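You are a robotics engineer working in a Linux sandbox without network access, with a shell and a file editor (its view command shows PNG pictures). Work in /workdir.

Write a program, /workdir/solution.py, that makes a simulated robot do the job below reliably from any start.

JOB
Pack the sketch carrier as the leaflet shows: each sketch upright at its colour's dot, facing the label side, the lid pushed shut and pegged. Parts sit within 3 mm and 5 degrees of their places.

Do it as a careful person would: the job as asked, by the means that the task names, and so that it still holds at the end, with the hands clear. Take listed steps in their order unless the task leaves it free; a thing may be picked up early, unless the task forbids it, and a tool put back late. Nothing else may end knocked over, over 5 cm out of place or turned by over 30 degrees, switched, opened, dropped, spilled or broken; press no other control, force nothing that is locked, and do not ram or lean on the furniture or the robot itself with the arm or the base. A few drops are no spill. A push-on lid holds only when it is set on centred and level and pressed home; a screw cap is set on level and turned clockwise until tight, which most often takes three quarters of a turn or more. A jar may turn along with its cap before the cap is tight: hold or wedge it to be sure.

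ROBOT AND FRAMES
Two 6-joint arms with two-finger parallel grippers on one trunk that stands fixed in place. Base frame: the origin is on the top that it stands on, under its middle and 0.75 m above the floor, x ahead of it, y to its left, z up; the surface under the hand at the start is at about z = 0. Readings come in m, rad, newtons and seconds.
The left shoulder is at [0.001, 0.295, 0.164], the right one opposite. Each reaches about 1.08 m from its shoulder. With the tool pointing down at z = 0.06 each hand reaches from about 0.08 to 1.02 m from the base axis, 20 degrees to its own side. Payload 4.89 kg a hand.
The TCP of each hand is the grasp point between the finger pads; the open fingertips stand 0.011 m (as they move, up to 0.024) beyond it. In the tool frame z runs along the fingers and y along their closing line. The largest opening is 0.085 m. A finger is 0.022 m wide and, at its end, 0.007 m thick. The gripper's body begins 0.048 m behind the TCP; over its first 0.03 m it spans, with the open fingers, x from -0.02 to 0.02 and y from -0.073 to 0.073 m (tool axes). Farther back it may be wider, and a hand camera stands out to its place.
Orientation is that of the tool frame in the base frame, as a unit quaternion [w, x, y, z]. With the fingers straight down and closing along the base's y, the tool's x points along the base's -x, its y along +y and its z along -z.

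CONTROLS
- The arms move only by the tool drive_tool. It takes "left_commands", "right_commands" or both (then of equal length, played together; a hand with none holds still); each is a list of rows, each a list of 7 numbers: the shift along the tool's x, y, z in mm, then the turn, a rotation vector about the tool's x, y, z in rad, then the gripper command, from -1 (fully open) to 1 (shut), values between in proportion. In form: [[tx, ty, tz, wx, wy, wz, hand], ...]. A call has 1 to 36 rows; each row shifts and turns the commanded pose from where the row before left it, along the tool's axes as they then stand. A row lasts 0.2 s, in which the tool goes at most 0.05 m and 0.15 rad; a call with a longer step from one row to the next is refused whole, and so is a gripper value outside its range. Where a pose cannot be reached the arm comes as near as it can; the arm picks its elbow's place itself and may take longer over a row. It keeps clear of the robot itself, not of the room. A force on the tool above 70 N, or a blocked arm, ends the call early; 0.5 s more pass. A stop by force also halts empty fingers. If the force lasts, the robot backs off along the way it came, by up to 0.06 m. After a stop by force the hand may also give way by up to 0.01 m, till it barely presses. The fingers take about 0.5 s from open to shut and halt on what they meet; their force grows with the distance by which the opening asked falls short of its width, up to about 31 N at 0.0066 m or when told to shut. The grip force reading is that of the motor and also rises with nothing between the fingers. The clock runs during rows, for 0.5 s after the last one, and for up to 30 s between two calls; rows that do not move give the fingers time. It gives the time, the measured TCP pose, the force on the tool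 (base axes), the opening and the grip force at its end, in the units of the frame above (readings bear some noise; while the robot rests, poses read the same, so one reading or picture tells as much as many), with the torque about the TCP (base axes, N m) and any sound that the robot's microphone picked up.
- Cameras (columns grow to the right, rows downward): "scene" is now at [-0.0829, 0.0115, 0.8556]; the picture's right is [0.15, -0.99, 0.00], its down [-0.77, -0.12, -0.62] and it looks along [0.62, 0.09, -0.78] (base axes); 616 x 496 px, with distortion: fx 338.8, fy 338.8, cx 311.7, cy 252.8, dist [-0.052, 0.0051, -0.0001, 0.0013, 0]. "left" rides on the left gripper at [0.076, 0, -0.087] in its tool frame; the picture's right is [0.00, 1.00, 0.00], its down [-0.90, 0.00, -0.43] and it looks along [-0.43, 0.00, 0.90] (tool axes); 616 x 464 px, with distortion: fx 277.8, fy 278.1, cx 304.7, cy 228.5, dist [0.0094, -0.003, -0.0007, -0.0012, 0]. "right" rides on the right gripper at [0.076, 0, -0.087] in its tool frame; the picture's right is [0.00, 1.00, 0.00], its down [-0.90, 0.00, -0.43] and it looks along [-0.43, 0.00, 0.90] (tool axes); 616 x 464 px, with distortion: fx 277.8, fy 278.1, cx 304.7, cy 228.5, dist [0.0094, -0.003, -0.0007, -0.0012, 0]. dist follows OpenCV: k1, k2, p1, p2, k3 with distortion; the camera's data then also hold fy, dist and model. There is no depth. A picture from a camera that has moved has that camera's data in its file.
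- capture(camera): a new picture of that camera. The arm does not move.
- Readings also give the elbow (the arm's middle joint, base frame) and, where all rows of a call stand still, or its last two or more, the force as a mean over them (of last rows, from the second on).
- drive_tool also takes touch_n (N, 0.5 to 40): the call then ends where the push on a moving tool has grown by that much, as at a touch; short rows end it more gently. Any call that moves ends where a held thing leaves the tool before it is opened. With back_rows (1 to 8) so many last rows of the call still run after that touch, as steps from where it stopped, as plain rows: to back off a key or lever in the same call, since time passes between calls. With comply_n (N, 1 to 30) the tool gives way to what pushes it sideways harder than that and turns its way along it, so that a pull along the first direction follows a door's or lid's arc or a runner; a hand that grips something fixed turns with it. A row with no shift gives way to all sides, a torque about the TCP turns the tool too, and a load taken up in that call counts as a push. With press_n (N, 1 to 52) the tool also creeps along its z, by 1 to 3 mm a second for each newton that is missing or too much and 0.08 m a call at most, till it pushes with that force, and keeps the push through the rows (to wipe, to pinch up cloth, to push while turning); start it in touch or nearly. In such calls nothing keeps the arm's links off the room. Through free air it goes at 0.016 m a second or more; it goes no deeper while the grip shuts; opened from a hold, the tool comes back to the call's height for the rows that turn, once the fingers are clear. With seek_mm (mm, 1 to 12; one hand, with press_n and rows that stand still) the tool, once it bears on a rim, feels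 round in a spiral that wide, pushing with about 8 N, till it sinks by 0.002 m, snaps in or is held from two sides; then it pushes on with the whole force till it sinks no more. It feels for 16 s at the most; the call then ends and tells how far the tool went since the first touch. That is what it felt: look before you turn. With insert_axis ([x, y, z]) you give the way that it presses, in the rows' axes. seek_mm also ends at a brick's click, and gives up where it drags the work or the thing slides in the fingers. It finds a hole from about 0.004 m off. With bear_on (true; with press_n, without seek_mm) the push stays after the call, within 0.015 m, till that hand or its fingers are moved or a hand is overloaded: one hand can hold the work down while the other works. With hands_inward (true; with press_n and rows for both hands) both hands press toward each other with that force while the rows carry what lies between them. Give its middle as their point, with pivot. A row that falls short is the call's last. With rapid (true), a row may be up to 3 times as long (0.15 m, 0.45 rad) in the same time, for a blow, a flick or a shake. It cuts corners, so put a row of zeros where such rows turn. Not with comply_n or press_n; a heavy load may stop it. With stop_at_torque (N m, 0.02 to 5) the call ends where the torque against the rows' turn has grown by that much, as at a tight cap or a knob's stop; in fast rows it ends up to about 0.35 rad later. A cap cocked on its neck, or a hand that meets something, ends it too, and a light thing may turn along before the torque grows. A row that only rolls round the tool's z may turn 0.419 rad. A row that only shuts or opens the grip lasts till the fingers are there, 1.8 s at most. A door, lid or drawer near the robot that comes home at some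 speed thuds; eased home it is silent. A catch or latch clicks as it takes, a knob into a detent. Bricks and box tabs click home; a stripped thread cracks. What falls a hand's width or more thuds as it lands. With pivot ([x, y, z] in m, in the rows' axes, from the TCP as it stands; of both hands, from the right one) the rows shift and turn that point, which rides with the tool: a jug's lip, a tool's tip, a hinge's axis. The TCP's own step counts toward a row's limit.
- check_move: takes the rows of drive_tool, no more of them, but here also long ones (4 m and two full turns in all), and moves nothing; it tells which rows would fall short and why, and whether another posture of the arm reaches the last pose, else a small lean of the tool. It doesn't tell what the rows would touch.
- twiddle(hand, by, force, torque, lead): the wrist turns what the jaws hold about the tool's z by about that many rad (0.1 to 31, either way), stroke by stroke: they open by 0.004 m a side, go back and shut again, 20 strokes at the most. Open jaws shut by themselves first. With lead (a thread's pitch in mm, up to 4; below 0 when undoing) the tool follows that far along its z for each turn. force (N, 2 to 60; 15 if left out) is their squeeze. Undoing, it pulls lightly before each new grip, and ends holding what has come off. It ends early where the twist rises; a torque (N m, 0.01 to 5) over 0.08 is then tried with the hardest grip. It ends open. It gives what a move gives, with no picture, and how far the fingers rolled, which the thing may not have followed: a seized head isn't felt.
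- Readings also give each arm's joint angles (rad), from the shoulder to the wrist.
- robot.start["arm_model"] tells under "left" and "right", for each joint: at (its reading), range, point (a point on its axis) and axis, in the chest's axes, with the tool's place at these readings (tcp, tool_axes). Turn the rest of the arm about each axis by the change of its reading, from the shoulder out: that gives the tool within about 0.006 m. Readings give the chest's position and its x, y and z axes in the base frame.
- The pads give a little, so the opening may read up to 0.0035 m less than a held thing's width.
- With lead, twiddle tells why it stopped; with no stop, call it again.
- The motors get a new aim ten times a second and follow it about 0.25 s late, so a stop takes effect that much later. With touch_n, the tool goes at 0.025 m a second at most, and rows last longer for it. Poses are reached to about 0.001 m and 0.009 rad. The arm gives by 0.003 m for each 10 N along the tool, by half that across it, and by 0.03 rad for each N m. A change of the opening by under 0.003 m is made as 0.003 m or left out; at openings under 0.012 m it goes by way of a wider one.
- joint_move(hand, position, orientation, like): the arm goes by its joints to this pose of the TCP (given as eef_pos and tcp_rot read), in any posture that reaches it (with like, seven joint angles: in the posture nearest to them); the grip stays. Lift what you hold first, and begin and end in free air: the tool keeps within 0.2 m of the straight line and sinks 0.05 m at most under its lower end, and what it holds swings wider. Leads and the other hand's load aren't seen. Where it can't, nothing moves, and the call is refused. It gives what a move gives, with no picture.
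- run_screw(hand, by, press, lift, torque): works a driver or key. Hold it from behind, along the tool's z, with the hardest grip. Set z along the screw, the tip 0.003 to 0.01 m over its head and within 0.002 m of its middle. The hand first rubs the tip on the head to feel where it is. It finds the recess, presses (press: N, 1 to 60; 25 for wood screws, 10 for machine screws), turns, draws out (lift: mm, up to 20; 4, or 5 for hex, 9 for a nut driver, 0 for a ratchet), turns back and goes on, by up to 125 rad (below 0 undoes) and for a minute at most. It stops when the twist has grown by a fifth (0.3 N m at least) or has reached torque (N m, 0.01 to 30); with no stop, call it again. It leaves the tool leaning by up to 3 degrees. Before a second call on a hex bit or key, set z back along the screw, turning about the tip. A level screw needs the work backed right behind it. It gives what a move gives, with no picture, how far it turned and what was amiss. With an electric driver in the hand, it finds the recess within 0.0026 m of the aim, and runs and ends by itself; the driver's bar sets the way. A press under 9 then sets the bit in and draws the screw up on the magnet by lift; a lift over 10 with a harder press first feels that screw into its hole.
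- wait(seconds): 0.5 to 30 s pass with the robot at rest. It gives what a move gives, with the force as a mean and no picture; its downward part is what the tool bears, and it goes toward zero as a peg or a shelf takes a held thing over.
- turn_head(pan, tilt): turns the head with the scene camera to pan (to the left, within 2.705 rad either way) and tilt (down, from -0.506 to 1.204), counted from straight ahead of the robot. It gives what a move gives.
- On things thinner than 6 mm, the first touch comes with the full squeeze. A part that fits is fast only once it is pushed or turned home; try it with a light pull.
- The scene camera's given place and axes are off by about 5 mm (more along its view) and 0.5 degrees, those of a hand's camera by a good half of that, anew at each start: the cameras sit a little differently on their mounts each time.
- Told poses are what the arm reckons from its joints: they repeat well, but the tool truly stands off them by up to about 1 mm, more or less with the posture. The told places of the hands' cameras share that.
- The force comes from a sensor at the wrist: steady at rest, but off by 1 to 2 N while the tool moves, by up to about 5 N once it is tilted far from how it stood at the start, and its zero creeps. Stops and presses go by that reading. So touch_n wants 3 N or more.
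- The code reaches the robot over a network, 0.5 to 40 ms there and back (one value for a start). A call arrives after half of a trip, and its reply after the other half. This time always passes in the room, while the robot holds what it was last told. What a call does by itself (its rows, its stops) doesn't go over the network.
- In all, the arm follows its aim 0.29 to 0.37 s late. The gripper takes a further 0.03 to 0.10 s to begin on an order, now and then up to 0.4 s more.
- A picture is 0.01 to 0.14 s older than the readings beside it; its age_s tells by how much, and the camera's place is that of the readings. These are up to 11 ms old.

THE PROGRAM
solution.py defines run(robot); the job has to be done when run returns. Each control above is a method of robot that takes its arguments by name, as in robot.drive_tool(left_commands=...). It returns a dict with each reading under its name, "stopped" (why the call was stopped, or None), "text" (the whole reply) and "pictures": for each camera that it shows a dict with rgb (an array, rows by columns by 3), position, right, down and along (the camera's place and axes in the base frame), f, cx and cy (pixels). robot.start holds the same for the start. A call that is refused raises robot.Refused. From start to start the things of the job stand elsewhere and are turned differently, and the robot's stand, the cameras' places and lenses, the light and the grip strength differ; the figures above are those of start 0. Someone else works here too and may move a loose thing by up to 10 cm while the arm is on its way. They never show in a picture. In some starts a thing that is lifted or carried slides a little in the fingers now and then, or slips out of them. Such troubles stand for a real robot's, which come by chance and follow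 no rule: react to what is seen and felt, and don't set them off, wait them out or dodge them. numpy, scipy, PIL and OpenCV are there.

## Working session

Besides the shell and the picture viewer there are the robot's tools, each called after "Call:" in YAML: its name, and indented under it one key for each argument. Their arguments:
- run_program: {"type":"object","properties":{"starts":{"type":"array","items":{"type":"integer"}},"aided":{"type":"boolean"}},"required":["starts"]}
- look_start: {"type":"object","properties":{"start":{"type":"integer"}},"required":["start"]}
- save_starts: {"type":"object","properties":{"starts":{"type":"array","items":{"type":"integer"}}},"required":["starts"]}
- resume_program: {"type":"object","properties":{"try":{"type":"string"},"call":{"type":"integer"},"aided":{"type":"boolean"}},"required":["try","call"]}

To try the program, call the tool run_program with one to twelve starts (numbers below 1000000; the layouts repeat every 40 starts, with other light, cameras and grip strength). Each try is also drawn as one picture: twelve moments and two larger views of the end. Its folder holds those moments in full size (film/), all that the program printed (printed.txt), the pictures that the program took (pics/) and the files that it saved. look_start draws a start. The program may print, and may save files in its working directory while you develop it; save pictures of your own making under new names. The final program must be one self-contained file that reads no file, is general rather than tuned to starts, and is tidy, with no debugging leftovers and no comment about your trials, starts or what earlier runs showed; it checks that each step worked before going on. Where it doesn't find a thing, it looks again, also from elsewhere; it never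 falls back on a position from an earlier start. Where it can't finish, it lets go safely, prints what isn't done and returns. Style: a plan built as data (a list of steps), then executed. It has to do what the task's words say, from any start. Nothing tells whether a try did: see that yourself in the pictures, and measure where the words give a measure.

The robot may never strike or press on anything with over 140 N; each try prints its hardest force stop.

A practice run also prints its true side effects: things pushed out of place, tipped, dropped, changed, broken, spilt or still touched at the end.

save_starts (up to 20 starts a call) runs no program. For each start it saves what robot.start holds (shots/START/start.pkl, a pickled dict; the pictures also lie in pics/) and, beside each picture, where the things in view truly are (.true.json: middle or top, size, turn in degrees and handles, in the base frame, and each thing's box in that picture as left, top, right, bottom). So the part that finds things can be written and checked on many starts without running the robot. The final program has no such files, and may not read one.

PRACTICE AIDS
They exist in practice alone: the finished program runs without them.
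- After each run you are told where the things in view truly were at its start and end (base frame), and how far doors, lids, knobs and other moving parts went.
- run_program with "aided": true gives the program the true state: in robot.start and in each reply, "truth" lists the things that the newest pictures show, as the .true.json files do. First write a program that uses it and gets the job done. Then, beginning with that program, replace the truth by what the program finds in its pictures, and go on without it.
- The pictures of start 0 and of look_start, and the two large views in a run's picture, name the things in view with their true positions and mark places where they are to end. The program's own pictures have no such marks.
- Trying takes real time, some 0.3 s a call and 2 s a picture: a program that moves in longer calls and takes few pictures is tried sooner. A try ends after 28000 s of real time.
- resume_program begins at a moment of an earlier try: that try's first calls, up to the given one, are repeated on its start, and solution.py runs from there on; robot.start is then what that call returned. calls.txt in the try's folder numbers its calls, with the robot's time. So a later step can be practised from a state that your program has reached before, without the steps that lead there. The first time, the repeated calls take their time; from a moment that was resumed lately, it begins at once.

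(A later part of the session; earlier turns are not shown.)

```bash
cd /workdir; cat src/a_head.py src/b_view.py src/g_arm.py src/h_hand.py src/i_job.py src/j_room.py
```

```text
"""Packs six sketches into their carrier, slides the lid shut and pegs it."""
import contextlib
import itertools
from collections import namedtuple

import cv2
import numpy as np
from scipy.optimize import least_squares
from scipy.spatial.transform import Rotation

# Sizes of the parts, in metres. Places on the carrier are in its own frame:
# the origin is under its middle, x points to the label, y to the rail with the dots.
BOARD_Z = 0.011
RIM_Z = 0.120
RAIL_Z = 0.1105
CARRIER_HALF = 0.076
DOT_Y = 0.0665
DOT_RADIUS = 0.0043
SLOT_Y = -0.0065
SEAT_Z = 0.017
HOLE_Y = 0.0655
SKETCH_LENGTH, SKETCH_HEIGHT, SKETCH_THICKNESS = 0.125, 0.090, 0.003
STAND_TOP_Z = 0.031

# A paint is a list of (lowest hue, highest hue, least saturation), hues in degrees.
# slot: place along the carrier; tint: log ratio of the dot's colour to that of the wood.
Colour = namedtuple("Colour", "slot tint paint")
COLOURS = {
    "pink": Colour(0.050, (0.12, -0.22, 0.41), [(315, 361, 0.22)]),
    "yellow": Colour(0.030, (0.14, 0.21, -0.52), [(39, 72, 0.64), (49, 72, 0.42)]),
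    "blue": Colour(0.010, (-1.12, -0.29, 0.58), [(195, 235, 0.26)]),
    "green": Colour(-0.010, (-0.96, -0.12, -0.16), [(88, 165, 0.24)]),
    "orange": Colour(-0.030, (0.12, -0.33, -0.82), [(13, 26, 0.67), (14, 22.5, 0.5)]),
    "purple": Colour(-0.050, (-0.54, -0.71, 0.35), [(245, 312, 0.24)]),
}

UP = np.array([0.0, 0.0, 1.0])
FINGERS_DOWN = np.diag([-1.0, 1.0, -1.0])


# ---------------------------------------------------------------- geometry

def about(axis, degrees):
    return Rotation.from_euler(axis, degrees, degrees=True).as_matrix()


def turned(vector):
    return Rotation.from_rotvec(vector).as_matrix()


def turn_of(matrix):
    return Rotation.from_matrix(matrix).as_rotvec()


def unit(vector):
    return vector / np.linalg.norm(vector, axis=-1, keepdims=True)


def wrapped(degrees):
    return (degrees + 180.0) % 360.0 - 180.0


def heading(vector):
    return np.degrees(np.arctan2(vector[1], vector[0]))


class Pose:
    """A frame: its origin and its axes (columns) in the parent frame."""

    def __init__(self, origin, axes=np.eye(3)):
        self.origin = np.array(origin, float)
        self.axes = np.array(axes, float)

    def __mul__(self, other):
        return Pose(self.point(other.origin), self.axes @ other.axes)

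    def point(self, points):
        return np.asarray(points, float) @ self.axes.T + self.origin

    def inverse(self):
        return Pose(-self.origin @ self.axes, self.axes.T)

    def shifted(self, vector):
        return Pose(self.origin + vector, self.axes)

    def raised(self, height):
        return self.shifted(UP * height)

    def at_height(self, z):
        return self.raised(z - self.origin[2])

    def backed(self, distance):
        return self * Pose(-UP * distance)

    def nudged(self, change):
        """Shifted and turned along and about its own axes."""
        return self * Pose(change[:3], turned(change[3:]))

    @property
    def yaw(self):
        return heading(self.axes[:, 0])


def flat_pose(x, y, yaw, z=0.0):
    return Pose([x, y, z], about("z", yaw))


# ---------------------------------------------------------------- pictures

class View:
    """A picture with its camera; mount corrects the camera's told pose and the arm's told height."""

    def __init__(self, picture, mount=np.zeros(7)):
        self.rgb = np.asarray(picture["rgb"], np.float32)
        self.softened = cv2.GaussianBlur(self.rgb, (0, 0), 0.7)
        axes = np.array([picture["right"], picture["down"], picture["along"]], float).T
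        self.told = Pose(picture["position"], Rotation.from_matrix(axes).as_matrix())
        self.remount(mount)
        self.focal = np.array([picture["f"], picture.get("fy", picture["f"])])
        self.centre = np.array([picture["cx"], picture["cy"]])
        self.dist = np.array(picture.get("dist", np.zeros(5)), float)

    def remount(self, mount):
        self.pose = self.told.nudged(mount[:6]).raised(mount[6])

    def project(self, points):
        local = self.pose.inverse().point(points)
        depth = np.maximum(local[..., 2], 1e-3)
        x, y = np.clip(local[..., 0] / depth, -3, 3), np.clip(local[..., 1] / depth, -3, 3)
        k1, k2, p1, p2, k3 = self.dist
        r = x * x + y * y
        gain = 1 + r * (k1 + r * (k2 + r * k3))
        bent = np.stack([x * gain + 2 * p1 * x * y + p2 * (r + 2 * x * x),
                         y * gain + 2 * p2 * x * y + p1 * (r + 2 * y * y)], -1)
        return bent * self.focal + self.centre

    def rays(self, pixels):
        bent = (np.asarray(pixels, float).reshape(-1, 1, 2) - self.centre) / self.focal
        straight = cv2.undistortPoints(bent, np.eye(3), self.dist).reshape(-1, 2)
        return unit(np.c_[straight, np.ones(len(straight))]) @ self.pose.axes.T

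    def onto(self, pixels, z):
        """Where the pixels' rays meet the level plane at height z."""
        rays = self.rays(pixels)
        reach = (z - self.pose.origin[2]) / np.minimum(rays[:, 2], -1e-3)
        return self.pose.origin + rays * reach[:, None]

    def inside(self, pixels, margin=2):
        size = np.array(self.rgb.shape[1::-1])
        return np.all((pixels >= margin) & (pixels <= size - 1 - margin), -1)

    def sample(self, pixels, image=None):
        """Values at a two-dimensional array of pixel places."""
        return cv2.remap(self.rgb if image is None else image, pixels.astype(np.float32), None, cv2.INTER_LINEAR)

    def patch(self, frame, half_x, half_y, step, image=None):
        """The picture laid onto a frame's x-y plane, and the point that each cell shows."""
        xs, ys = np.arange(-half_x, half_x + step / 2, step), np.arange(-half_y, half_y + step / 2, step)
        grid = np.meshgrid(xs, ys)
        points = frame.point(np.stack([*grid, np.zeros_like(grid[0])], -1))
        return self.sample(self.project(points), image), points

    def painted(self, paint):
        """Which pixels have one of a paint's colours."""
        hue, saturation, value = cv2.split(cv2.cvtColor(self.softened, cv2.COLOR_RGB2HSV))
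        return np.any([(hue >= low) & (hue <= high) & (saturation >= least) for low, high, least in paint], 0) & (value > 35)


def logged(rgb):
    return np.log(np.asarray(rgb, np.float32) + 8)


def ring(inner, outer):
    span = np.arange(-int(outer), int(outer) + 1)
    distance = np.hypot(*np.meshgrid(span, span))
    kernel = ((distance >= inner) & (distance <= outer)).astype(np.float32)
    return kernel / kernel.sum()


def peaks(score, least, count, spacing=5):
    """Rows and columns of the highest local maxima."""
    top = (score >= cv2.dilate(score, np.ones((spacing, spacing)))) & (score > least)
    places = np.argwhere(top)
    return places[np.argsort(-score[top])[:count]]


def blobs(mask, least, bridge=3):
    """The convex outline and the pixel count of each patch of a mask, the largest first."""
    joined = cv2.morphologyEx(mask.astype(np.uint8), cv2.MORPH_CLOSE, np.ones((bridge, bridge)))
    joined = cv2.morphologyEx(joined, cv2.MORPH_OPEN, np.ones((2, 2)), anchor=(0, 0))
    contours, _ = cv2.findContours(joined, cv2.RETR_EXTERNAL, cv2.CHAIN_APPROX_SIMPLE)
    found = [(cv2.convexHull(contour)[:, 0].astype(np.float32), cv2.contourArea(contour)) for contour in contours]
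    return sorted((blob for blob in found if blob[1] >= least), key=lambda blob: -blob[1])


def largest_quad(outline):
    corners = cv2.approxPolyDP(outline, 0.006 * cv2.arcLength(outline, True), True)[:, 0]
    quads = [np.array(quad) for quad in itertools.combinations(corners, 4)]
    return max(quads, key=cv2.contourArea) if quads else None


def rectangle_poses(view, quad, half_x, half_y):
    """The poses in which a rectangle would look like the quad."""
    model = np.array([[-half_x, -half_y, 0], [half_x, -half_y, 0], [half_x, half_y, 0], [-half_x, half_y, 0]])
    rays = view.rays(quad) @ view.pose.axes
    poses = []
    for first in (0, 1):
        seen = np.roll(rays[:, :2] / rays[:, 2:], first, 0)
        _, turns, shifts, _ = cv2.solvePnPGeneric(model, seen, np.eye(3), None, flags=cv2.SOLVEPNP_IPPE)
        for turn, shift in zip(turns, shifts):
            if np.isfinite(turn).all() and np.isfinite(shift).all():
                pose = view.pose * Pose(shift.ravel(), turned(turn.ravel()))
                poses.append((np.abs(view.project(pose.point(model)) - np.roll(quad, first, 0)).max(), pose))
    return sorted(poses, key=lambda entry: entry[0])


def box_edges(half, eye, spacing, centre=(0, 0, 0)):
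    """Points on those edges of a box that show from eye, and the edges' directions; all in its frame."""
    half, eye = np.array(half), eye - centre
    points, directions = [], []
    for along in range(3):
        across = [axis for axis in range(3) if axis != along]
        count = int(2 * half[along] / spacing)
        for signs in itertools.product((-1, 1), repeat=2):
            if count >= 2 and np.any(eye[across] * signs > half[across]):
                edge = np.zeros((count, 3))
                edge[:, across] = half[across] * signs
                edge[:, along] = ((np.arange(count) + 0.5) * 2 / count - 1) * half[along]
                points.append(edge + centre)
                directions.append(np.tile(np.eye(3)[along], (count, 1)))
    return np.concatenate(points), np.concatenate(directions)


def edge_strengths(view, pose, edges, offsets):
    """How sharply the picture changes across each edge point, at offsets (pixels) to either side."""
    points, directions = edges
    at = view.project(pose.point(points))
    along = unit(view.project(pose.point(points + 0.001 * directions)) - at + 1e-9)
    across = along[:, ::-1] * [1, -1]
    places = at[:, None] + across[:, None] * offsets[:, None]
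    change = sum(view.sample(places + (slide * along + 0.7 * across)[:, None])
                 - view.sample(places + (slide * along - 0.7 * across)[:, None]) for slide in (-1.2, 0, 1.2))
    return at, across, np.linalg.norm(change, axis=2) / 3 * view.inside(at, 4)[:, None]


def fit_edges(view, pose, edges_from, freedom, reaches=(4, 2.5, 1.5), faint=12.0):
    """Moves a pose till its model's edges lie on the picture's; also tells what share of them shows.

    freedom is how far the pose may be off along and about its own axes.
    """
    freedom = np.array(freedom, float)
    for reach in reaches:
        edges = edges_from(pose.inverse().point(view.pose.origin))
        offsets = np.arange(-reach - 0.5, reach + 0.6, 0.5)
        at, across, strength = edge_strengths(view, pose, edges, offsets)
        left, middle, right = strength[:, :-2], strength[:, 1:-1], strength[:, 2:]
        ridge = np.minimum(middle / faint, 1 + middle / faint / 20) * (middle >= left) * (middle >= right)
        best = (np.arange(len(at)), np.argmax(ridge * np.exp(-0.5 * (offsets[1:-1] / reach) ** 2), 1))
        bend = np.minimum(left[best] - 2 * middle[best] + right[best], -1e-6)
        found = offsets[1:-1][best[1]] + np.clip(0.25 * (left[best] - right[best]) / bend, -0.5, 0.5)
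        weight = np.minimum(ridge[best], 1) ** 2

        def misses(change):
            moved = view.project(pose.nudged(change * freedom).point(edges[0])) - at
            return np.r_[weight * (np.sum(moved * across, 1) - found), 0.3 * change]

        pose = pose.nudged(least_squares(misses, np.zeros(6), loss="cauchy", f_scale=0.2 * reach, max_nfev=12).x * freedom)
    strength = edge_strengths(view, pose, edges, np.array([-1.5, 0, 1.5]))[2]
    sharp = strength[:, 1] - np.minimum(strength[:, 0], strength[:, 2])
    return pose, np.mean(np.clip(2 * sharp / faint, 0, 1) * (strength[:, 1] >= 0.8 * strength.max(1)))


# ---------------------------------------------------------------- the arms

class Trouble(Exception):
    """A step has gone wrong; another go at it may put that right."""


class Unseen(Trouble):
    """A thing isn't where it was looked for."""


def pointing(yaw, tilt=0.0):
    """Fingers down with the camera looking toward yaw, and the wrist leaning that way by tilt."""
    return about("z", yaw) @ about("y", tilt) @ FINGERS_DOWN


def ways(start, goal, step):
    """The rows' poses for a straight move: turning the short way round, then the long way."""
    turn = turn_of(start.axes.T @ goal.axes)
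    angle, shift = np.linalg.norm(turn), goal.origin - start.origin
    for share in [1] if angle < 0.3 else [1, 1 - 2 * np.pi / angle]:
        count = max(1, int(np.ceil(max(np.linalg.norm(shift) / step, abs(share) * angle / min(0.13, 6 * step)))))
        yield [Pose(start.origin + shift * part, start.axes @ turned(turn * share * part)) for part in np.arange(1, count + 1) / count]


class Arm:
    """An arm's kinematics, to tell beforehand whether it can follow a way."""

    def __init__(self, reply, side):
        model = reply["arm_model"][side]
        chest = Pose(reply["chest position"], np.array(reply["chest axes"]).T)
        self.used = np.array([low < high for low, high in model["range"]])
        self.rest = np.array(model["at"])[self.used]
        self.limits = np.array(model["range"])[self.used]
        self.points = chest.point(model["point"])[self.used]
        self.axes = unit(np.array(model["axis"])[self.used] @ chest.axes.T)
        self.tool = chest * Pose(model["tcp"], Rotation.from_matrix(np.array(model["tool_axes"]).T).as_matrix())

    def posture(self, joints):
        """The tool's pose, and a point on and the direction of each joint's axis."""
        carried, points, axes = Pose(np.zeros(3)), [], []
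        for point, axis, turn in zip(self.points, self.axes, turned(self.axes * (joints - self.rest)[:, None])):
            points.append(carried.point(point))
            axes.append(carried.axes @ axis)
            carried = carried * Pose(point - turn @ point, turn)
        return carried * self.tool, np.array(points), np.array(axes)

    def solve(self, pose, joints):
        """The joint angles for a pose near the given ones, or None."""
        for _ in range(10):
            tool, points, axes = self.posture(joints)
            miss = np.r_[pose.origin - tool.origin, turn_of(pose.axes @ tool.axes.T)]
            if np.abs(miss).max() < 0.001:
                within = (joints > self.limits[:, 0] + 0.04) & (joints < self.limits[:, 1] - 0.04)
                return joints if within.all() else None
            slopes = np.c_[np.cross(axes, tool.origin - points), axes].T
            joints = joints + slopes.T @ np.linalg.solve(slopes @ slopes.T + 1e-5 * np.eye(6), miss)
        return None

    def route(self, start, joints, goals, step):
        """The poses, row by row, from start through the goals, each turn taken the way round that the wrist allows."""
        path = []
        for goal in goals:
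            for leg in ways(path[-1] if path else start, goal, step):
                end = joints
                for pose in leg:
                    end = None if end is None else self.solve(pose, end)
                if end is not None:
                    break
            else:
                return None
            path, joints = path + leg, end
        return path


class Hand:
    """Moves one hand and reads its sensors."""

    TRAVEL_Z = 0.24

    def __init__(self, robot, side):
        self.robot, self.side, self.reply = robot, side, robot.start
        self.arm = Arm(robot.start, side)
        self.outward = 1 if side == "left" else -1
        self.rest = Pose([0.36, 0.34 * self.outward, 0.38], pointing(-90))
        self.mount = np.zeros(7)
        self.aim = self.pose
        self.camera = self.pose.inverse() * View(robot.start["pictures"][side]).told
        self.opening = 0.085
        self.picked_at = None
        self.travel_z = self.TRAVEL_Z
        self.first_joints = self.read("joint angles")

    def read(self, name):
        return np.array(self.reply[f"{self.side}_{name}"])

    @property
    def pose(self):
        return Pose(self.read("eef_pos"), Rotation.from_quat(np.roll(self.read("tcp_rot"), -1)).as_matrix()).raised(self.mount[6])

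    @property
    def gap(self):
        return float(self.read("finger_gap"))

    def remount(self, mount):
        self.aim, self.mount = self.aim.raised(mount[6] - self.mount[6]), mount

    def route(self, goals, step=0.045):
        return self.arm.route(self.aim, self.read("joint angles")[self.arm.used], goals, step)

    def rows(self, path):
        steps = [a.inverse() * b for a, b in zip([self.aim, *path], path)]
        return np.array([[*(1000 * row.origin), *turn_of(row.axes), 1 - 2 * self.opening / 0.085] for row in steps])

    def can_follow(self, *goals):
        """Whether the joints allow a way through the goals on which the robot keeps clear of itself."""
        path = self.route(goals)
        if path is None:
            return False
        rows = self.rows(path[::-1][::1 + len(path) // 36][::-1])
        return "fall short" not in self.robot.check_move(**{f"{self.side}_commands": rows.tolist()})["text"]

    def move(self, *goals, step=0.045, opening=None, still=0, touch=None):
        """Goes straight through the goals, step by step; tells whether a touch of that many newtons ended it."""
        path = self.route(goals, step)
        if path is None:
            raise Trouble(f"the {self.side} hand cannot reach there")
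        self.opening = self.opening if opening is None else opening
        end = path[-1] if path else self.aim
        rows = self.rows(path + [end] * still)
        guard = {} if touch is None else {"touch_n": touch}
        for first in range(0, len(rows), 36):
            self.reply = self.robot.drive_tool(**{f"{self.side}_commands": rows[first:first + 36].tolist()}, **guard)
            if self.reply["stopped"]:
                return self.stopped(self.reply["stopped"])
        return self.arrived(end, touch is None and np.linalg.norm(rows[:, :3], axis=1).sum() > 15)

    def stopped(self, reason):
        self.aim = self.pose
        if "left the tool" in reason:
            raise Trouble(f"it slipped out of the {self.side} hand")
        if "as much as was asked" not in reason:
            raise Trouble(reason)
        return True

    def arrived(self, goal, freely):
        """Keeps track of the commanded pose, which the robot doesn't tell, and which free moves reveal."""
        miss = goal.inverse() * self.pose
        if np.linalg.norm(miss.origin) > 0.012 or np.linalg.norm(turn_of(miss.axes)) > 0.1:
            self.aim = self.pose
            raise Trouble(f"the {self.side} hand fell short")
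        self.aim = goal.nudged(np.r_[0.5 * miss.origin, 0.3 * turn_of(miss.axes)]) if freely else goal
        return False

    def way_to(self, goal, *beyond):
        """The corners of a way to the goal that passes above everything on the board and can go on from there; or None."""
        start, end = (pose.at_height(max(pose.origin[2], self.travel_z)) for pose in (self.aim, goal))
        level = max(start.origin[2], end.origin[2])
        ways_over = [[start.at_height(level), end.at_height(level), goal], [start, end, goal], [start, self.rest, end, goal]]
        if np.linalg.norm((goal.origin - self.aim.origin)[:2]) < 0.02 and np.linalg.norm(turn_of(goal.axes.T @ self.aim.axes)) < 0.2:
            ways_over = [[goal]]
        return next((way for way in ways_over if self.can_follow(*way, *beyond)), None)

    def reaches(self, *goals):
        return self.way_to(*goals) is not None

    def travel(self, goal, *beyond, **options):
        way = self.way_to(goal, *beyond)
        if way is None:
            raise Trouble(f"the {self.side} hand cannot reach there")
        self.move(*way, **options)

    def park(self):
        if np.linalg.norm(self.aim.origin - self.rest.origin) < 0.01:
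            return
        if self.reaches(self.rest):
            return self.travel(self.rest)
        self.move(self.aim.at_height(max(self.aim.origin[2], self.TRAVEL_Z)))
        self.reply = self.robot.joint_move(hand=self.side, position=self.rest.origin.tolist(), like=self.first_joints.tolist(),
                                           orientation=np.roll(Rotation.from_matrix(self.rest.axes).as_quat(), 1).tolist())
        self.aim = self.pose

    def vantage(self, point, yaw, distance, tilt=0.0, above=0.0):
        """The pose from which the camera has the point in its middle, or above that by a share of the distance."""
        axes = pointing(yaw, tilt)
        return Pose(point - axes @ self.camera.point([0, -above * distance, distance]), axes)

    def facing(self, point, toward, distance):
        """A pose from which the camera, standing toward that side of the point, sees it clear of the fingers; or None."""
        toward = unit(np.array(toward, float))
        yaw, tilt = heading(toward) if toward[2] < 0.999 else 90, np.degrees(np.arccos(toward[2]))
        poses = [self.vantage(point, yaw + turn, distance, sign * tilt, 0.38) for turn, sign in ((180, -1), (0, 1))]
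        return next((pose for pose in poses if self.reaches(pose)), None)

    def look(self):
        return View(self.robot.capture(camera=self.side)["pictures"][self.side], self.mount)

    def look_from(self, pose, **options):
        self.travel(pose, still=2, **options)
        return self.look()

    def reach_for(self, grasp):
        """Brings the open fingers down round a thing, gently over the last stretch; gives the pose that this began at."""
        approach = grasp.backed(0.025)
        self.move(approach)
        if self.move(grasp, step=0.005, touch=6) and np.linalg.norm(self.pose.origin - grasp.origin) > 0.004:
            self.move(approach, step=0.01)
            raise Trouble("the fingers met something on their way in")
        return approach

    def take(self, grasp, width):
        """Shuts the fingers on a thing of that width."""
        approach, opening = self.reach_for(grasp), self.opening
        self.move(opening=0.0, still=4)
        if abs(self.gap - width) > 0.0022:
            self.move(opening=opening, still=3)
            self.move(approach, step=0.01)
            raise Trouble("the fingers missed it")

    def lift(self, travel_z=TRAVEL_Z):
        self.picked_at, self.travel_z = self.aim, travel_z
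        self.move(self.aim.at_height(max(travel_z, self.aim.origin[2] + 0.13)), step=0.025)

    def check_grip(self):
        if self.gap < 0.0008:
            raise Trouble(f"it slipped out of the {self.side} hand")

    def release(self, opening, rise, aside=0.0):
        """Opens only as far as asked, giving way a little to one side, and draws the fingers straight back."""
        self.picked_at, self.travel_z = None, self.TRAVEL_Z
        self.move(self.aim.shifted(aside), opening=opening, still=3)
        self.move(self.aim.backed(rise), step=0.01)

    def clear(self):
        """Sets down what the hand holds where it took it from, and goes to rest."""
        if self.picked_at is not None and self.gap > 0.0008:
            self.travel(self.picked_at.raised(0.035))
            self.move(self.picked_at.raised(-0.002), step=0.003, touch=4)
        if self.opening == 0:
            self.release(self.gap + 0.01, 0.04)
        self.park()


# ---------------------------------------------------------------- the job

class Job:
    """The hands, and what is known of the things."""

    def __init__(self, robot):
        self.robot = robot
        self.left, self.right = Hand(robot, "left"), Hand(robot, "right")
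        self.carrier = None
        self.overview = None
        self.stands, self.faces = {}, {}
        self.begun, self.packed, self.tried = set(), set(), []

    def other(self, hand):
        return self.right if hand is self.left else self.left

    def use(self, hand):
        """Gets the other hand out of this one's way."""
        self.other(hand).park()
        return hand

    def hand_for(self, point):
        return self.left if point[1] > self.carrier.origin[1] else self.right

    def scene(self):
        return View(self.robot.capture(camera="scene")["pictures"]["scene"])

    def overviews(self):
        """Pictures of the whole work place, each from somewhere else."""
        for hand, x, y in [(self.left, 0.52, 0.05), (self.right, 0.62, -0.12), (self.left, 0.62, 0.25), (self.right, 0.46, -0.25)]:
            yield self.use(hand).look_from(Pose([x, y, 0.42], pointing(0)))

    def see_carrier(self, view):
        """Takes the carrier's pose from a picture; tells whether it showed."""
        dots = find_dots(view, self.carrier.point([0, DOT_Y, 0]), 0.09)
        dots = dots if len(dots) >= 3 else find_dots(view, self.carrier.origin, 0.26)
        carrier = fit_carrier(view, dots)
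        self.carrier = carrier or self.carrier
        return carrier is not None

    def watch_carrier(self, hand, place, **options):
        """Looks at the carrier from a place in its frame, again if it has moved, and from beside if need be."""
        for aside in [0, 0, 0.015, -0.015, 0.03]:
            before = self.carrier
            view = hand.look_from(before * place.shifted([aside, 0, abs(aside)]), **options)
            if self.see_carrier(view) and np.linalg.norm(self.carrier.origin - before.origin) < 0.008:
                return view
        raise Trouble("the carrier's dots don't show")

    def on_carrier(self, point):
        return np.abs(self.carrier.inverse().point(point)[:2]).max() < CARRIER_HALF + 0.005

    def first_go(self, name):
        first = name not in self.begun
        self.begun.add(name)
        return first


def find_carrier(job):
    for view in job.overviews():
        middle = view.onto(view.centre - [0, 60], RAIL_Z)[0]
        job.carrier = fit_carrier(view, find_dots(view, middle, 0.3))
        if job.carrier is not None:
            job.overview = view
            return
    raise Trouble("the carrier doesn't show")


def calibrate(job, side):
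    """Finds out how a hand's camera sits, from the carrier's dots."""
    hand = job.use(getattr(job, side))
    hand.remount(np.zeros(7))
    job.watch_carrier(hand, Pose([0, 0.04, 0.3], pointing(-90)))
    sightings = []
    for z, yaw, tilt in [(0.3, -90, 0), (0.2, -90, -20), (0.2, -90, 25), (0.2, -90, 0), (0.2, 0, 0)]:
        hand.move(job.carrier * Pose([0, 0.04, z], pointing(yaw, tilt)), still=2)
        view = hand.look()
        dots = find_dots(view, job.carrier.point([0, DOT_Y, 0]), 0.09)
        sightings += [(view, dots)] * (len(dots) >= 3)
    if len(sightings) < 4:
        raise Trouble("too few of the carrier's dots show")
    mount, carrier, miss = fit_mount(sightings, job.carrier)
    if miss > 0.8:
        raise Trouble("the pictures of the carrier don't agree")
    hand.remount(mount)
    job.carrier = carrier


# ---------------------------------------------------------------- keeping clear of things

def box_points(pose, half, spacing=0.007):
    grid = np.meshgrid(*(np.linspace(-size, size, 2 + int(2 * size / spacing)) for size in half))
    return pose.point(np.stack(grid, -1).reshape(-1, 3))


def carrier_points(job):
    wall = Pose([CARRIER_HALF - 0.003, 0, (RIM_Z + BOARD_Z) / 2])
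    half = [0.003, CARRIER_HALF, (RIM_Z - BOARD_Z) / 2]
    return np.concatenate([box_points(job.carrier * flat_pose(0, 0, yaw) * wall, half) for yaw in (0, 90, 180, 270)])


def obstacle_points(job, name):
    """Points on the carrier, the leaflet, the stands and all sketches but the named one."""
    leaflet = Pose(job.carrier.origin + [-0.18, 0.03, 0.135], about("y", -17))
    points = [carrier_points(job), box_points(leaflet, [0, 0.27, 0.14], 0.02)]
    for other, stand in job.stands.items():
        points.append(box_points(stand.at_height(STAND_TOP_Z - 0.005), [0.012, 0.035, 0.005]))
        if other != name:
            points.append(box_points(job.carrier * slot_of(other) if other in job.packed else stand, SKETCH_HALF * [0, 1, 1]))
    return np.concatenate(points)


def finger_reach(opening):
    """How far the fingertips stand beyond the TCP."""
    return 0.024 - 0.013 * (opening / 0.085) ** 2


def gripper_boxes(opening):
    """The middles and half sizes of boxes round the fingers, their links, the body, the wrist and the camera."""
    tip, half = finger_reach(opening), opening / 2
    x, width, length, first, last = np.array([
        (0, 0.011, half + 0.008, tip - 0.03, tip), (0, 0.012, half + 0.018, tip - 0.043, tip - 0.03),
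        (0, 0.02, half + 0.032, tip - 0.065, tip - 0.043), (0, 0.02, min(half + 0.042, 0.073), tip - 0.08, tip - 0.065),
        (0, 0.02, 0.067, -0.095, tip - 0.08), (0, 0.04, 0.043, -0.16, -0.063), (0, 0.06, 0.06, -0.34, -0.16),
        (0.07, 0.026, 0.03, -0.125, -0.075)]).T
    return np.c_[x, 0 * x, (first + last) / 2], np.c_[width, length, (last - first) / 2]


def gripper_points(tool, opening):
    return np.concatenate([box_points(tool * Pose(middle), half, 0.015) for middle, half in zip(*gripper_boxes(opening))])


def clearance(points, tool, opening):
    """How far the gripper would be from the points."""
    local = tool.inverse().point(points)
    return min((np.abs(local - middle) - half).max(1).min() for middle, half in zip(*gripper_boxes(opening)))


def lowest_gripper_z(tool, opening):
    middles, halves = gripper_boxes(opening)
    return (tool.point(middles)[:, 2] - halves @ np.abs(tool.axes[2])).min()
```

```bash
cd /workdir; cat src/k_sketches.py src/l_fallen.py src/n_plan.py
```

```text
# ---------------------------------------------------------------- packing a sketch

SKETCH_GRIP = Pose([0, 0, SKETCH_HEIGHT / 2 + 0.005], pointing(-90))


def slot_of(name):
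    """Where a sketch is to end, in the carrier's frame."""
    return Pose([COLOURS[name].slot, SLOT_Y, SEAT_Z + SKETCH_HEIGHT / 2])


def sketch_spots(job, name):
    """Rough places where a sketch may be, from ever more pictures."""
    def pictures():
        yield job.scene()
        job.left.park()
        job.right.park()
        yield job.scene()
        yield from job.overviews()

    for view in pictures():
        spots = [spot for spot in spot_sketch(view, name) if np.linalg.norm(spot - job.carrier.origin) < 0.55]
        yield from spots[:2]


def beside(point, aside):
    return Pose(point + [aside, -0.03, 0], pointing(-90)).at_height(0.21)


def sight_standing(job, name, spots):
    """A close picture of a sketch that stands at one of the spots, and its pose with x toward the robot."""
    for near in spots:
        hand = job.use(job.hand_for(near))
        for aside in (-0.09, -0.14, -0.09):
            if not hand.reaches(beside(near, aside)):
                continue
            view = hand.look_from(beside(near, aside), opening=0.015)
            sketch = find_sketch(view, name, near)
            if sketch is not None and sketch.axes[2, 2] > 0.9:
                off, near = np.linalg.norm((sketch.origin - near)[:2]), sketch.origin
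                if off < 0.03:
                    return view, sketch
    raise Unseen("it doesn't show")


def locate_standing(job, name):
    """The pose of a sketch in its stand; at first sight, its painted face is sought on both sides and noted."""
    known = name in job.faces
    view, sketch = sight_standing(job, name, [job.stands[name].origin] if known else sketch_spots(job, name))
    ways_round = [sketch, sketch * flat_pose(0, 0, 180)]
    if not known:
        faces = [face_image(side, sketch) for side in (view, job.hand_for(sketch.origin).look_from(beside(sketch.origin, 0.1)))]
        painted = np.argmax([detail_of(face) for face in faces])
        job.faces[name], job.stands[name] = faces[painted], ways_round[painted]
    return max(ways_round, key=lambda pose: pose.axes[:, 0] @ job.stands[name].axes[:, 0])


def take_standing(job, name):
    sketch = locate_standing(job, name)
    hand, grasp = job.use(job.hand_for(sketch.origin)), sketch * SKETCH_GRIP
    if abs(sketch.axes[2, 0]) < 0.07:
        pinch = grasp.point([0, 0, 0.015])
        grasp = Pose(pinch, about("z", sketch.yaw) @ about("x", np.degrees(np.arcsin(sketch.axes[2, 1])))) * Pose(0.015 * UP, SKETCH_GRIP.axes)
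    hand.travel(grasp.backed(0.06), opening=0.04)
    hand.take(grasp, SKETCH_THICKNESS)
    hand.lift()
    return hand


def take_sketch(job, name):
    try:
        return take_standing(job, name)
    except Unseen:
        if name not in job.faces:
            raise
    return take_fallen(job, name)


def lower_into_slot(hand, seat):
    """Takes the held sketch past the high wall, then the rail, then the ribs; tells whether it got down.

    seat is the hand's pose with the sketch home.
    """
    def bottom_at(z, toward_rail=0.0):
        return seat.shifted(seat.axes[:, 0] * toward_rail).raised(z - SEAT_Z)

    hand.move(bottom_at(RIM_Z + 0.012, 0.003), step=0.015)
    if hand.move(bottom_at(RAIL_Z + 0.005, 0.003), step=0.003, touch=4):
        return False
    hand.move(bottom_at(RAIL_Z + 0.005), step=0.002, still=1)
    if hand.move(bottom_at(0.096), step=0.002, touch=4):
        return False
    if not hand.move(bottom_at(SEAT_Z + 0.008), step=0.005, touch=7):
        hand.move(bottom_at(SEAT_Z - 0.004), step=0.002, touch=4)
    return hand.pose.origin[2] < seat.origin[2] + 0.014


def insert_sketch(job, hand, name):
    hover = slot_of(name).shifted([0, -0.010, 0.128]) * SKETCH_GRIP
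    for across, along in [(0, 0), (0, 0.001), (0, -0.001), (0.001, 0), (-0.001, 0), (0, 0.002), (0, -0.002)]:
        view = job.watch_carrier(hand, hover)
        hand.check_grip()
        grip = held_sketch(view, hand.pose * SKETCH_GRIP.inverse()).inverse() * hand.pose
        if lower_into_slot(hand, job.carrier * slot_of(name).shifted([across, along, 0]) * grip):
            return hand.release(0.007, 0.04, -0.0012 * job.carrier.axes[:, 0])
        hand.move(hand.aim.at_height(Hand.TRAVEL_Z), step=0.015)
    raise Trouble("it doesn't go into its slot")


def sketch_is_packed(job, hand, name):
    view = job.watch_carrier(hand, Pose([COLOURS[name].slot, 0, 0.21], pointing(-90)))
    return edge_shows(view, job.carrier * slot_of(name))


def pack_sketch(job, name):
    if job.first_go(name) or not sketch_is_packed(job, job.use(job.left), name):
        hand = take_sketch(job, name)
        insert_sketch(job, hand, name)
        hand.move(hand.aim.raised(0.02), opening=0.06)
        if not sketch_is_packed(job, hand, name):
            raise Trouble("it isn't in its slot")
    job.packed.add(name)


# ---------------------------------------------------------------- picking up a fallen sketch
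# Its edges are counted in quarter turns from the picture's top.

SURE = 0.68
SLANTS = [(0, 0.016), (15, 0.014), (25, 0.012), (35, 0.011), (45, 0.009)]
TIP_UP, CARRY_Z = 25, 0.29
Pinch = namedtuple("Pinch", "merit pose opening held")
Tilting = namedtuple("Tilting", "merit pose press edge pinches")


def edge_frame(sketch, edge):
    """The frame in the middle of an edge, with z pointing away from the sketch."""
    return sketch * Pose(np.zeros(3), about("x", 90 * edge)) * Pose(UP * SKETCH_HALF[2 - edge % 2])


def turned_up(sketch):
    return sketch if sketch.axes[2, 0] > 0 else sketch * flat_pose(0, 0, 180)


def fallen_spots(job, name):
    """Rough poses of a dropped sketch, from pictures of ever more of the space that it may have got to."""
    stand = job.stands[name].origin
    for share, lean in [(0.3, [0, 0]), (0.9, [0, 0]), (0.3, [0.5, 0]), (0.3, [-0.5, 0]), (-0.3, [0, 0]), (0.5, [0, 0.6]), (0.5, [0, -0.6]), (1.6, [0, 0])]:
        point = stand + share * (job.carrier.origin - stand)
        hand = job.use(job.hand_for(point))
        pose = hand.facing(point, [*lean, 1], 0.4)
        if pose is not None:
            view = hand.look_from(pose, opening=0.015)
            job.see_carrier(view)
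            sketch, sureness = find_fallen(view, name, job.faces[name], point, 0.22)
            if sureness > 0.5:
                yield sketch


def sight_fallen(job, name, sketch, obstacles):
    """The sketch's pose from two close looks that agree; or None."""
    hand, fits = job.use(job.hand_for(sketch.origin)), []
    for aside in [(0, 0), (0.6, 0), (-0.6, 0), (0, 0.6), (0, -0.6)]:
        pose = hand.facing(sketch.origin, turned_up(sketch).axes[:, 0] + [*aside, 1], 0.25)
        if pose is None or clearance(obstacles, pose, 0.015) < 0.015:
            continue
        seen, sureness = find_fallen(hand.look_from(pose, opening=0.015), name, job.faces[name], sketch.origin, 0.06, [sketch])
        if sureness < SURE:
            continue
        sketch = turned_up(seen)
        for earlier in fits:
            for miss in ways_up(earlier.inverse() * sketch):
                if np.linalg.norm(miss.origin) < 0.005 and np.linalg.norm(turn_of(miss.axes)) < 0.12:
                    return earlier.nudged(np.r_[miss.origin, turn_of(miss.axes)] / 2)
        fits.append(sketch)
    return None


def pinches(sketch, obstacles):
    """Ways to get one finger under a raised edge and the other over it, with the tool steeper than the sketch."""
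    for edge, offset, (slant, depth) in itertools.product(range(4), (0, 0.36, -0.36, 0.72, -0.72), SLANTS):
        wedge = depth * np.tan(np.radians(slant))
        opening = wedge + SKETCH_THICKNESS + 0.011
        frame = edge_frame(sketch, edge) * Pose([0, offset * SKETCH_HALF[1 + edge % 2], 0])
        for yaw in (-90, 90):
            grip = Pose(UP * (finger_reach(opening) - depth), pointing(yaw))
            pose = frame * Pose(np.zeros(3), about("y", slant)) * grip.shifted([wedge / 2, 0, 0])
            if pose.axes[2, 2] < -0.5 and lowest_gripper_z(pose, opening) > BOARD_Z + 0.002:
                room = min(clearance(obstacles, pose, opening), clearance(obstacles, pose.backed(0.025), opening), 0.008)
                if room > 0.002:
                    yield Pinch(room - 0.00012 * slant - 0.002 * abs(offset), pose, opening, (frame * grip).inverse() * sketch)


def novelty(job, pose):
    """Falls below zero with each earlier go from about this pose."""
    return -0.01 * sum(np.exp(-np.sum((pose.backed(0.1).origin - tried.backed(0.1).origin) ** 2) / 0.04 ** 2) for tried in job.tried)


def best_first(job, options):
    return sorted(options, key=lambda option: -option.merit - novelty(job, option.pose))


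def close_on(job, hand, pinch):
    job.tried.append(pinch.pose)
    hand.travel(pinch.pose.backed(0.025), pinch.pose, opening=pinch.opening)
    hand.reach_for(pinch.pose)
    hand.move(opening=0.0, still=4)


def pinch_raised_edge(job, sketch, obstacles):
    """Shuts a hand on a sketch that has an edge off the board; gives the hand and its pinch, or None."""
    for pinch in best_first(job, pinches(sketch, obstacles))[:20]:
        hand = job.use(job.hand_for(pinch.pose.backed(0.2).origin))
        if hand.reaches(pinch.pose.backed(0.025), pinch.pose, pinch.pose.at_height(CARRY_Z)):
            close_on(job, hand, pinch)
            return hand, pinch
    return None


def swung(sketch, edge, degrees):
    """The motion that shoves an edge of a lying sketch a little and raises it, with the opposite edge as the hinge."""
    hinge = edge_frame(sketch, edge) * Pose([-SKETCH_HALF[0], 0, -2 * SKETCH_HALF[2 - edge % 2]])
    return hinge * Pose(-UP * (0.003 + 0.00024 * degrees), about("y", degrees)) * hinge.inverse()


def tiltings(sketch, obstacles):
    """Ways for one hand to tip up a lying sketch, with a finger on its face and the other against an edge."""
    for edge, offset, yaw in itertools.product(range(4), (-0.015, 0.015), (-90, 90)):
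        frame = edge_frame(sketch, edge) * Pose([SKETCH_HALF[0], offset, -0.0395], about("y", 88))
        press, swing = frame * Pose(UP * finger_reach(0.085), pointing(yaw)), swung(sketch, edge, TIP_UP)
        room = min(clearance(obstacles, press, 0.085), clearance(obstacles, swing * press, 0.085), 0.008)
        options = list(pinches(swing * sketch, np.r_[obstacles, gripper_points(swing * press, 0.085)])) if room > 0.002 else []
        if options:
            yield Tilting(room + max(pinch.merit for pinch in options) - 0.003 * (edge % 2), swing * press, press, edge, options)


def tip_up(job, hand, sketch, tilting):
    """Tips up a lying sketch; gives how much higher than thought it lay."""
    job.tried.append(tilting.pose)
    press = tilting.press
    hand.travel(press.raised(0.03), press, tilting.pose, opening=0.085, still=2)
    hand.move(press.raised(0.01), step=0.015)
    if not hand.move(press.raised(-0.015), step=0.002, touch=4) or hand.pose.origin[2] > press.origin[2] + 0.005:
        raise Trouble("the fingers don't come down on it")
    felt = Pose(UP * (hand.pose.origin[2] - press.origin[2]))
    shoved = press.shifted(-0.003 * edge_frame(sketch, tilting.edge).axes[:, 2])
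    hand.move(felt * swung(sketch, tilting.edge, 0) * shoved, felt * swung(sketch, tilting.edge, 0) * shoved.raised(-0.005), step=0.003)
    hand.move(*(felt * swung(sketch, tilting.edge, angle) * shoved.raised(-0.005) for angle in np.linspace(5, TIP_UP, 5)), step=0.006)
    return felt.raised(0.002)


def tip_up_and_pinch(job, sketch, obstacles):
    """Lets one hand tip up a sketch that lies flat, and shuts the other on it; gives that hand and its pinch, or None."""
    job.use(job.left).park()
    for tilting in best_first(job, tiltings(sketch, obstacles)):
        options = best_first(job, tilting.pinches)
        helper = job.left if (tilting.pose.backed(0.3).origin - options[0].pose.backed(0.3).origin)[1] > 0 else job.right
        hand = job.other(helper)
        if not (helper.reaches(tilting.press.raised(0.03), tilting.press, tilting.pose) and any(hand.reaches(pinch.pose) for pinch in options[:4])):
            continue
        felt = tip_up(job, helper, sketch, tilting)
        for pinch in options[:20]:
            pinch = pinch._replace(pose=felt * pinch.pose)
            if hand.reaches(pinch.pose.backed(0.025), pinch.pose):
                close_on(job, hand, pinch)
                helper.move(helper.aim.backed(0.06), step=0.015)
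                helper.park()
                return hand, pinch
        raise Trouble("the hands are in each other's way")
    return None


def held_out(job, hand, held, yaw):
    """The pose in which a hand holds a sketch out to the other one."""
    axes = pointing(yaw, 45 * np.sign(yaw) * hand.outward)
    place = [max(job.carrier.origin[0] + 0.03, 0.56), job.carrier.origin[1] + 0.18, 0.2]
    return Pose(place - axes @ held.origin, axes)


def inspect_held(job, hand, name, held):
    """The sketch's pose in the hand's frame, from a look at its painted face by the other hand's camera."""
    other = job.other(hand)
    yaws = sorted((-90, 90), key=lambda yaw: (held_out(job, hand, held, yaw) * held).axes[0, 0])
    for lean, yaw in itertools.product((0.35, 0.7), yaws):
        job.use(hand).travel(held_out(job, hand, held, yaw))
        hand.check_grip()
        guess = hand.pose * held
        pose = other.facing(guess.origin, [-0.9, lean * other.outward, 1], 0.27)
        sketch = None if pose is None else find_held(other.look_from(pose, opening=0.015), job.faces[name], guess)
        if sketch is not None:
            seen = hand.pose.inverse() * sketch
            return Pose(seen.origin * [1, 0, 1], seen.axes)
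    raise Trouble("its painted face doesn't show")


def hand_over(job, hand, held):
    """Passes a sketch on, to be taken by its top edge or else by a side; gives its pose in the new grip."""
    other, offers = job.other(hand), []
    for yaw, edge in itertools.product((-90, 90), range(4)):
        pose = held_out(job, hand, held, yaw)
        frame = edge_frame(pose * held, edge)
        if frame.axes[:, 2] @ unit(UP + [0, other.outward, 0]) > 0.7:
            offers.append((min(edge, 4 - edge), pose, frame.backed(SKETCH_HALF[2]) * SKETCH_GRIP))
    _, pose, grasp = min(offers, key=lambda offer: offer[0])
    job.use(hand).travel(pose)
    other.travel(grasp.backed(0.05), grasp, opening=0.03)
    hand.check_grip()
    other.take(grasp, SKETCH_THICKNESS)
    other.picked_at = grasp.raised(BOARD_Z - lowest_z(pose * held))
    hand.release(0.03, 0.05)
    hand.park()
    return grasp.inverse() * pose * held


def locate_fallen(job, name):
    """The pose of a dropped sketch, and points on the things round it."""
    for other in COLOURS:
        if other not in job.stands:
            with contextlib.suppress(Unseen):
                job.stands[other] = sight_standing(job, other, sketch_spots(job, other))[1]
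    for rough in fallen_spots(job, name):
        obstacles = obstacle_points(job, name)
        obstacles = obstacles[np.linalg.norm(obstacles - rough.origin, axis=1) < 0.35]
        sketch = sight_fallen(job, name, rough, obstacles)
        if sketch is not None:
            return sketch, obstacles
    raise Unseen("it doesn't show")


def take_fallen(job, name):
    """Picks up a dropped sketch and passes it from hand to hand till one has it by its top edge."""
    sketch, obstacles = locate_fallen(job, name)
    taken = pinch_raised_edge(job, sketch, obstacles) or tip_up_and_pinch(job, sketch, obstacles)
    if taken is None:
        raise Trouble("there is no room for the fingers round it")
    hand, held = taken[0], taken[1].held
    hand.check_grip()
    hand.lift(CARRY_Z)
    for _ in range(6):
        held = inspect_held(job, hand, name, held)
        off = held * SKETCH_GRIP
        if np.linalg.norm(off.origin) < 0.005 and np.linalg.norm(turn_of(off.axes)) < 0.05:
            job.use(hand).picked_at = job.stands[name] * SKETCH_GRIP
            return hand
        hand, held = job.other(hand), hand_over(job, hand, held)
    raise Trouble("it can't be turned upright")


# ---------------------------------------------------------------- the plan

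def clear_hands(job):
    for hand in sorted((job.left, job.right), key=lambda hand: hand.picked_at is not None):
        hand.clear()


Step = namedtuple("Step", "what action arguments")
PLAN = [
    Step("find the carrier", find_carrier, ()),
    *(Step(f"calibrate the {side} camera", calibrate, (side,)) for side in ("left", "right")),
    *(Step(f"pack the {name} sketch", pack_sketch, (name,)) for name in COLOURS),
    Step("slide the lid shut", shut_lid, ()),
    Step("peg the lid", peg_lid, ()),
    Step("take the hands away", clear_hands, ()),
]
GOES = 6


def carry_out(job, step):
    """Tries a step till it works; after a go that didn't, the hands are emptied and taken away."""
    for _ in range(GOES):
        try:
            step.action(job, *step.arguments)
            return True
        except (Trouble, job.robot.Refused) as trouble:
            print(f"{step.what}: {trouble}")
        with contextlib.suppress(Trouble, job.robot.Refused):
            clear_hands(job)
    return False


def run(robot):
    job = Job(robot)
    for number, step in enumerate(PLAN):
        if not carry_out(job, step):
            print("Not done: " + "; ".join(left.what for left in PLAN[number:]))
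            return
    print("The carrier is packed, shut and pegged.")
```

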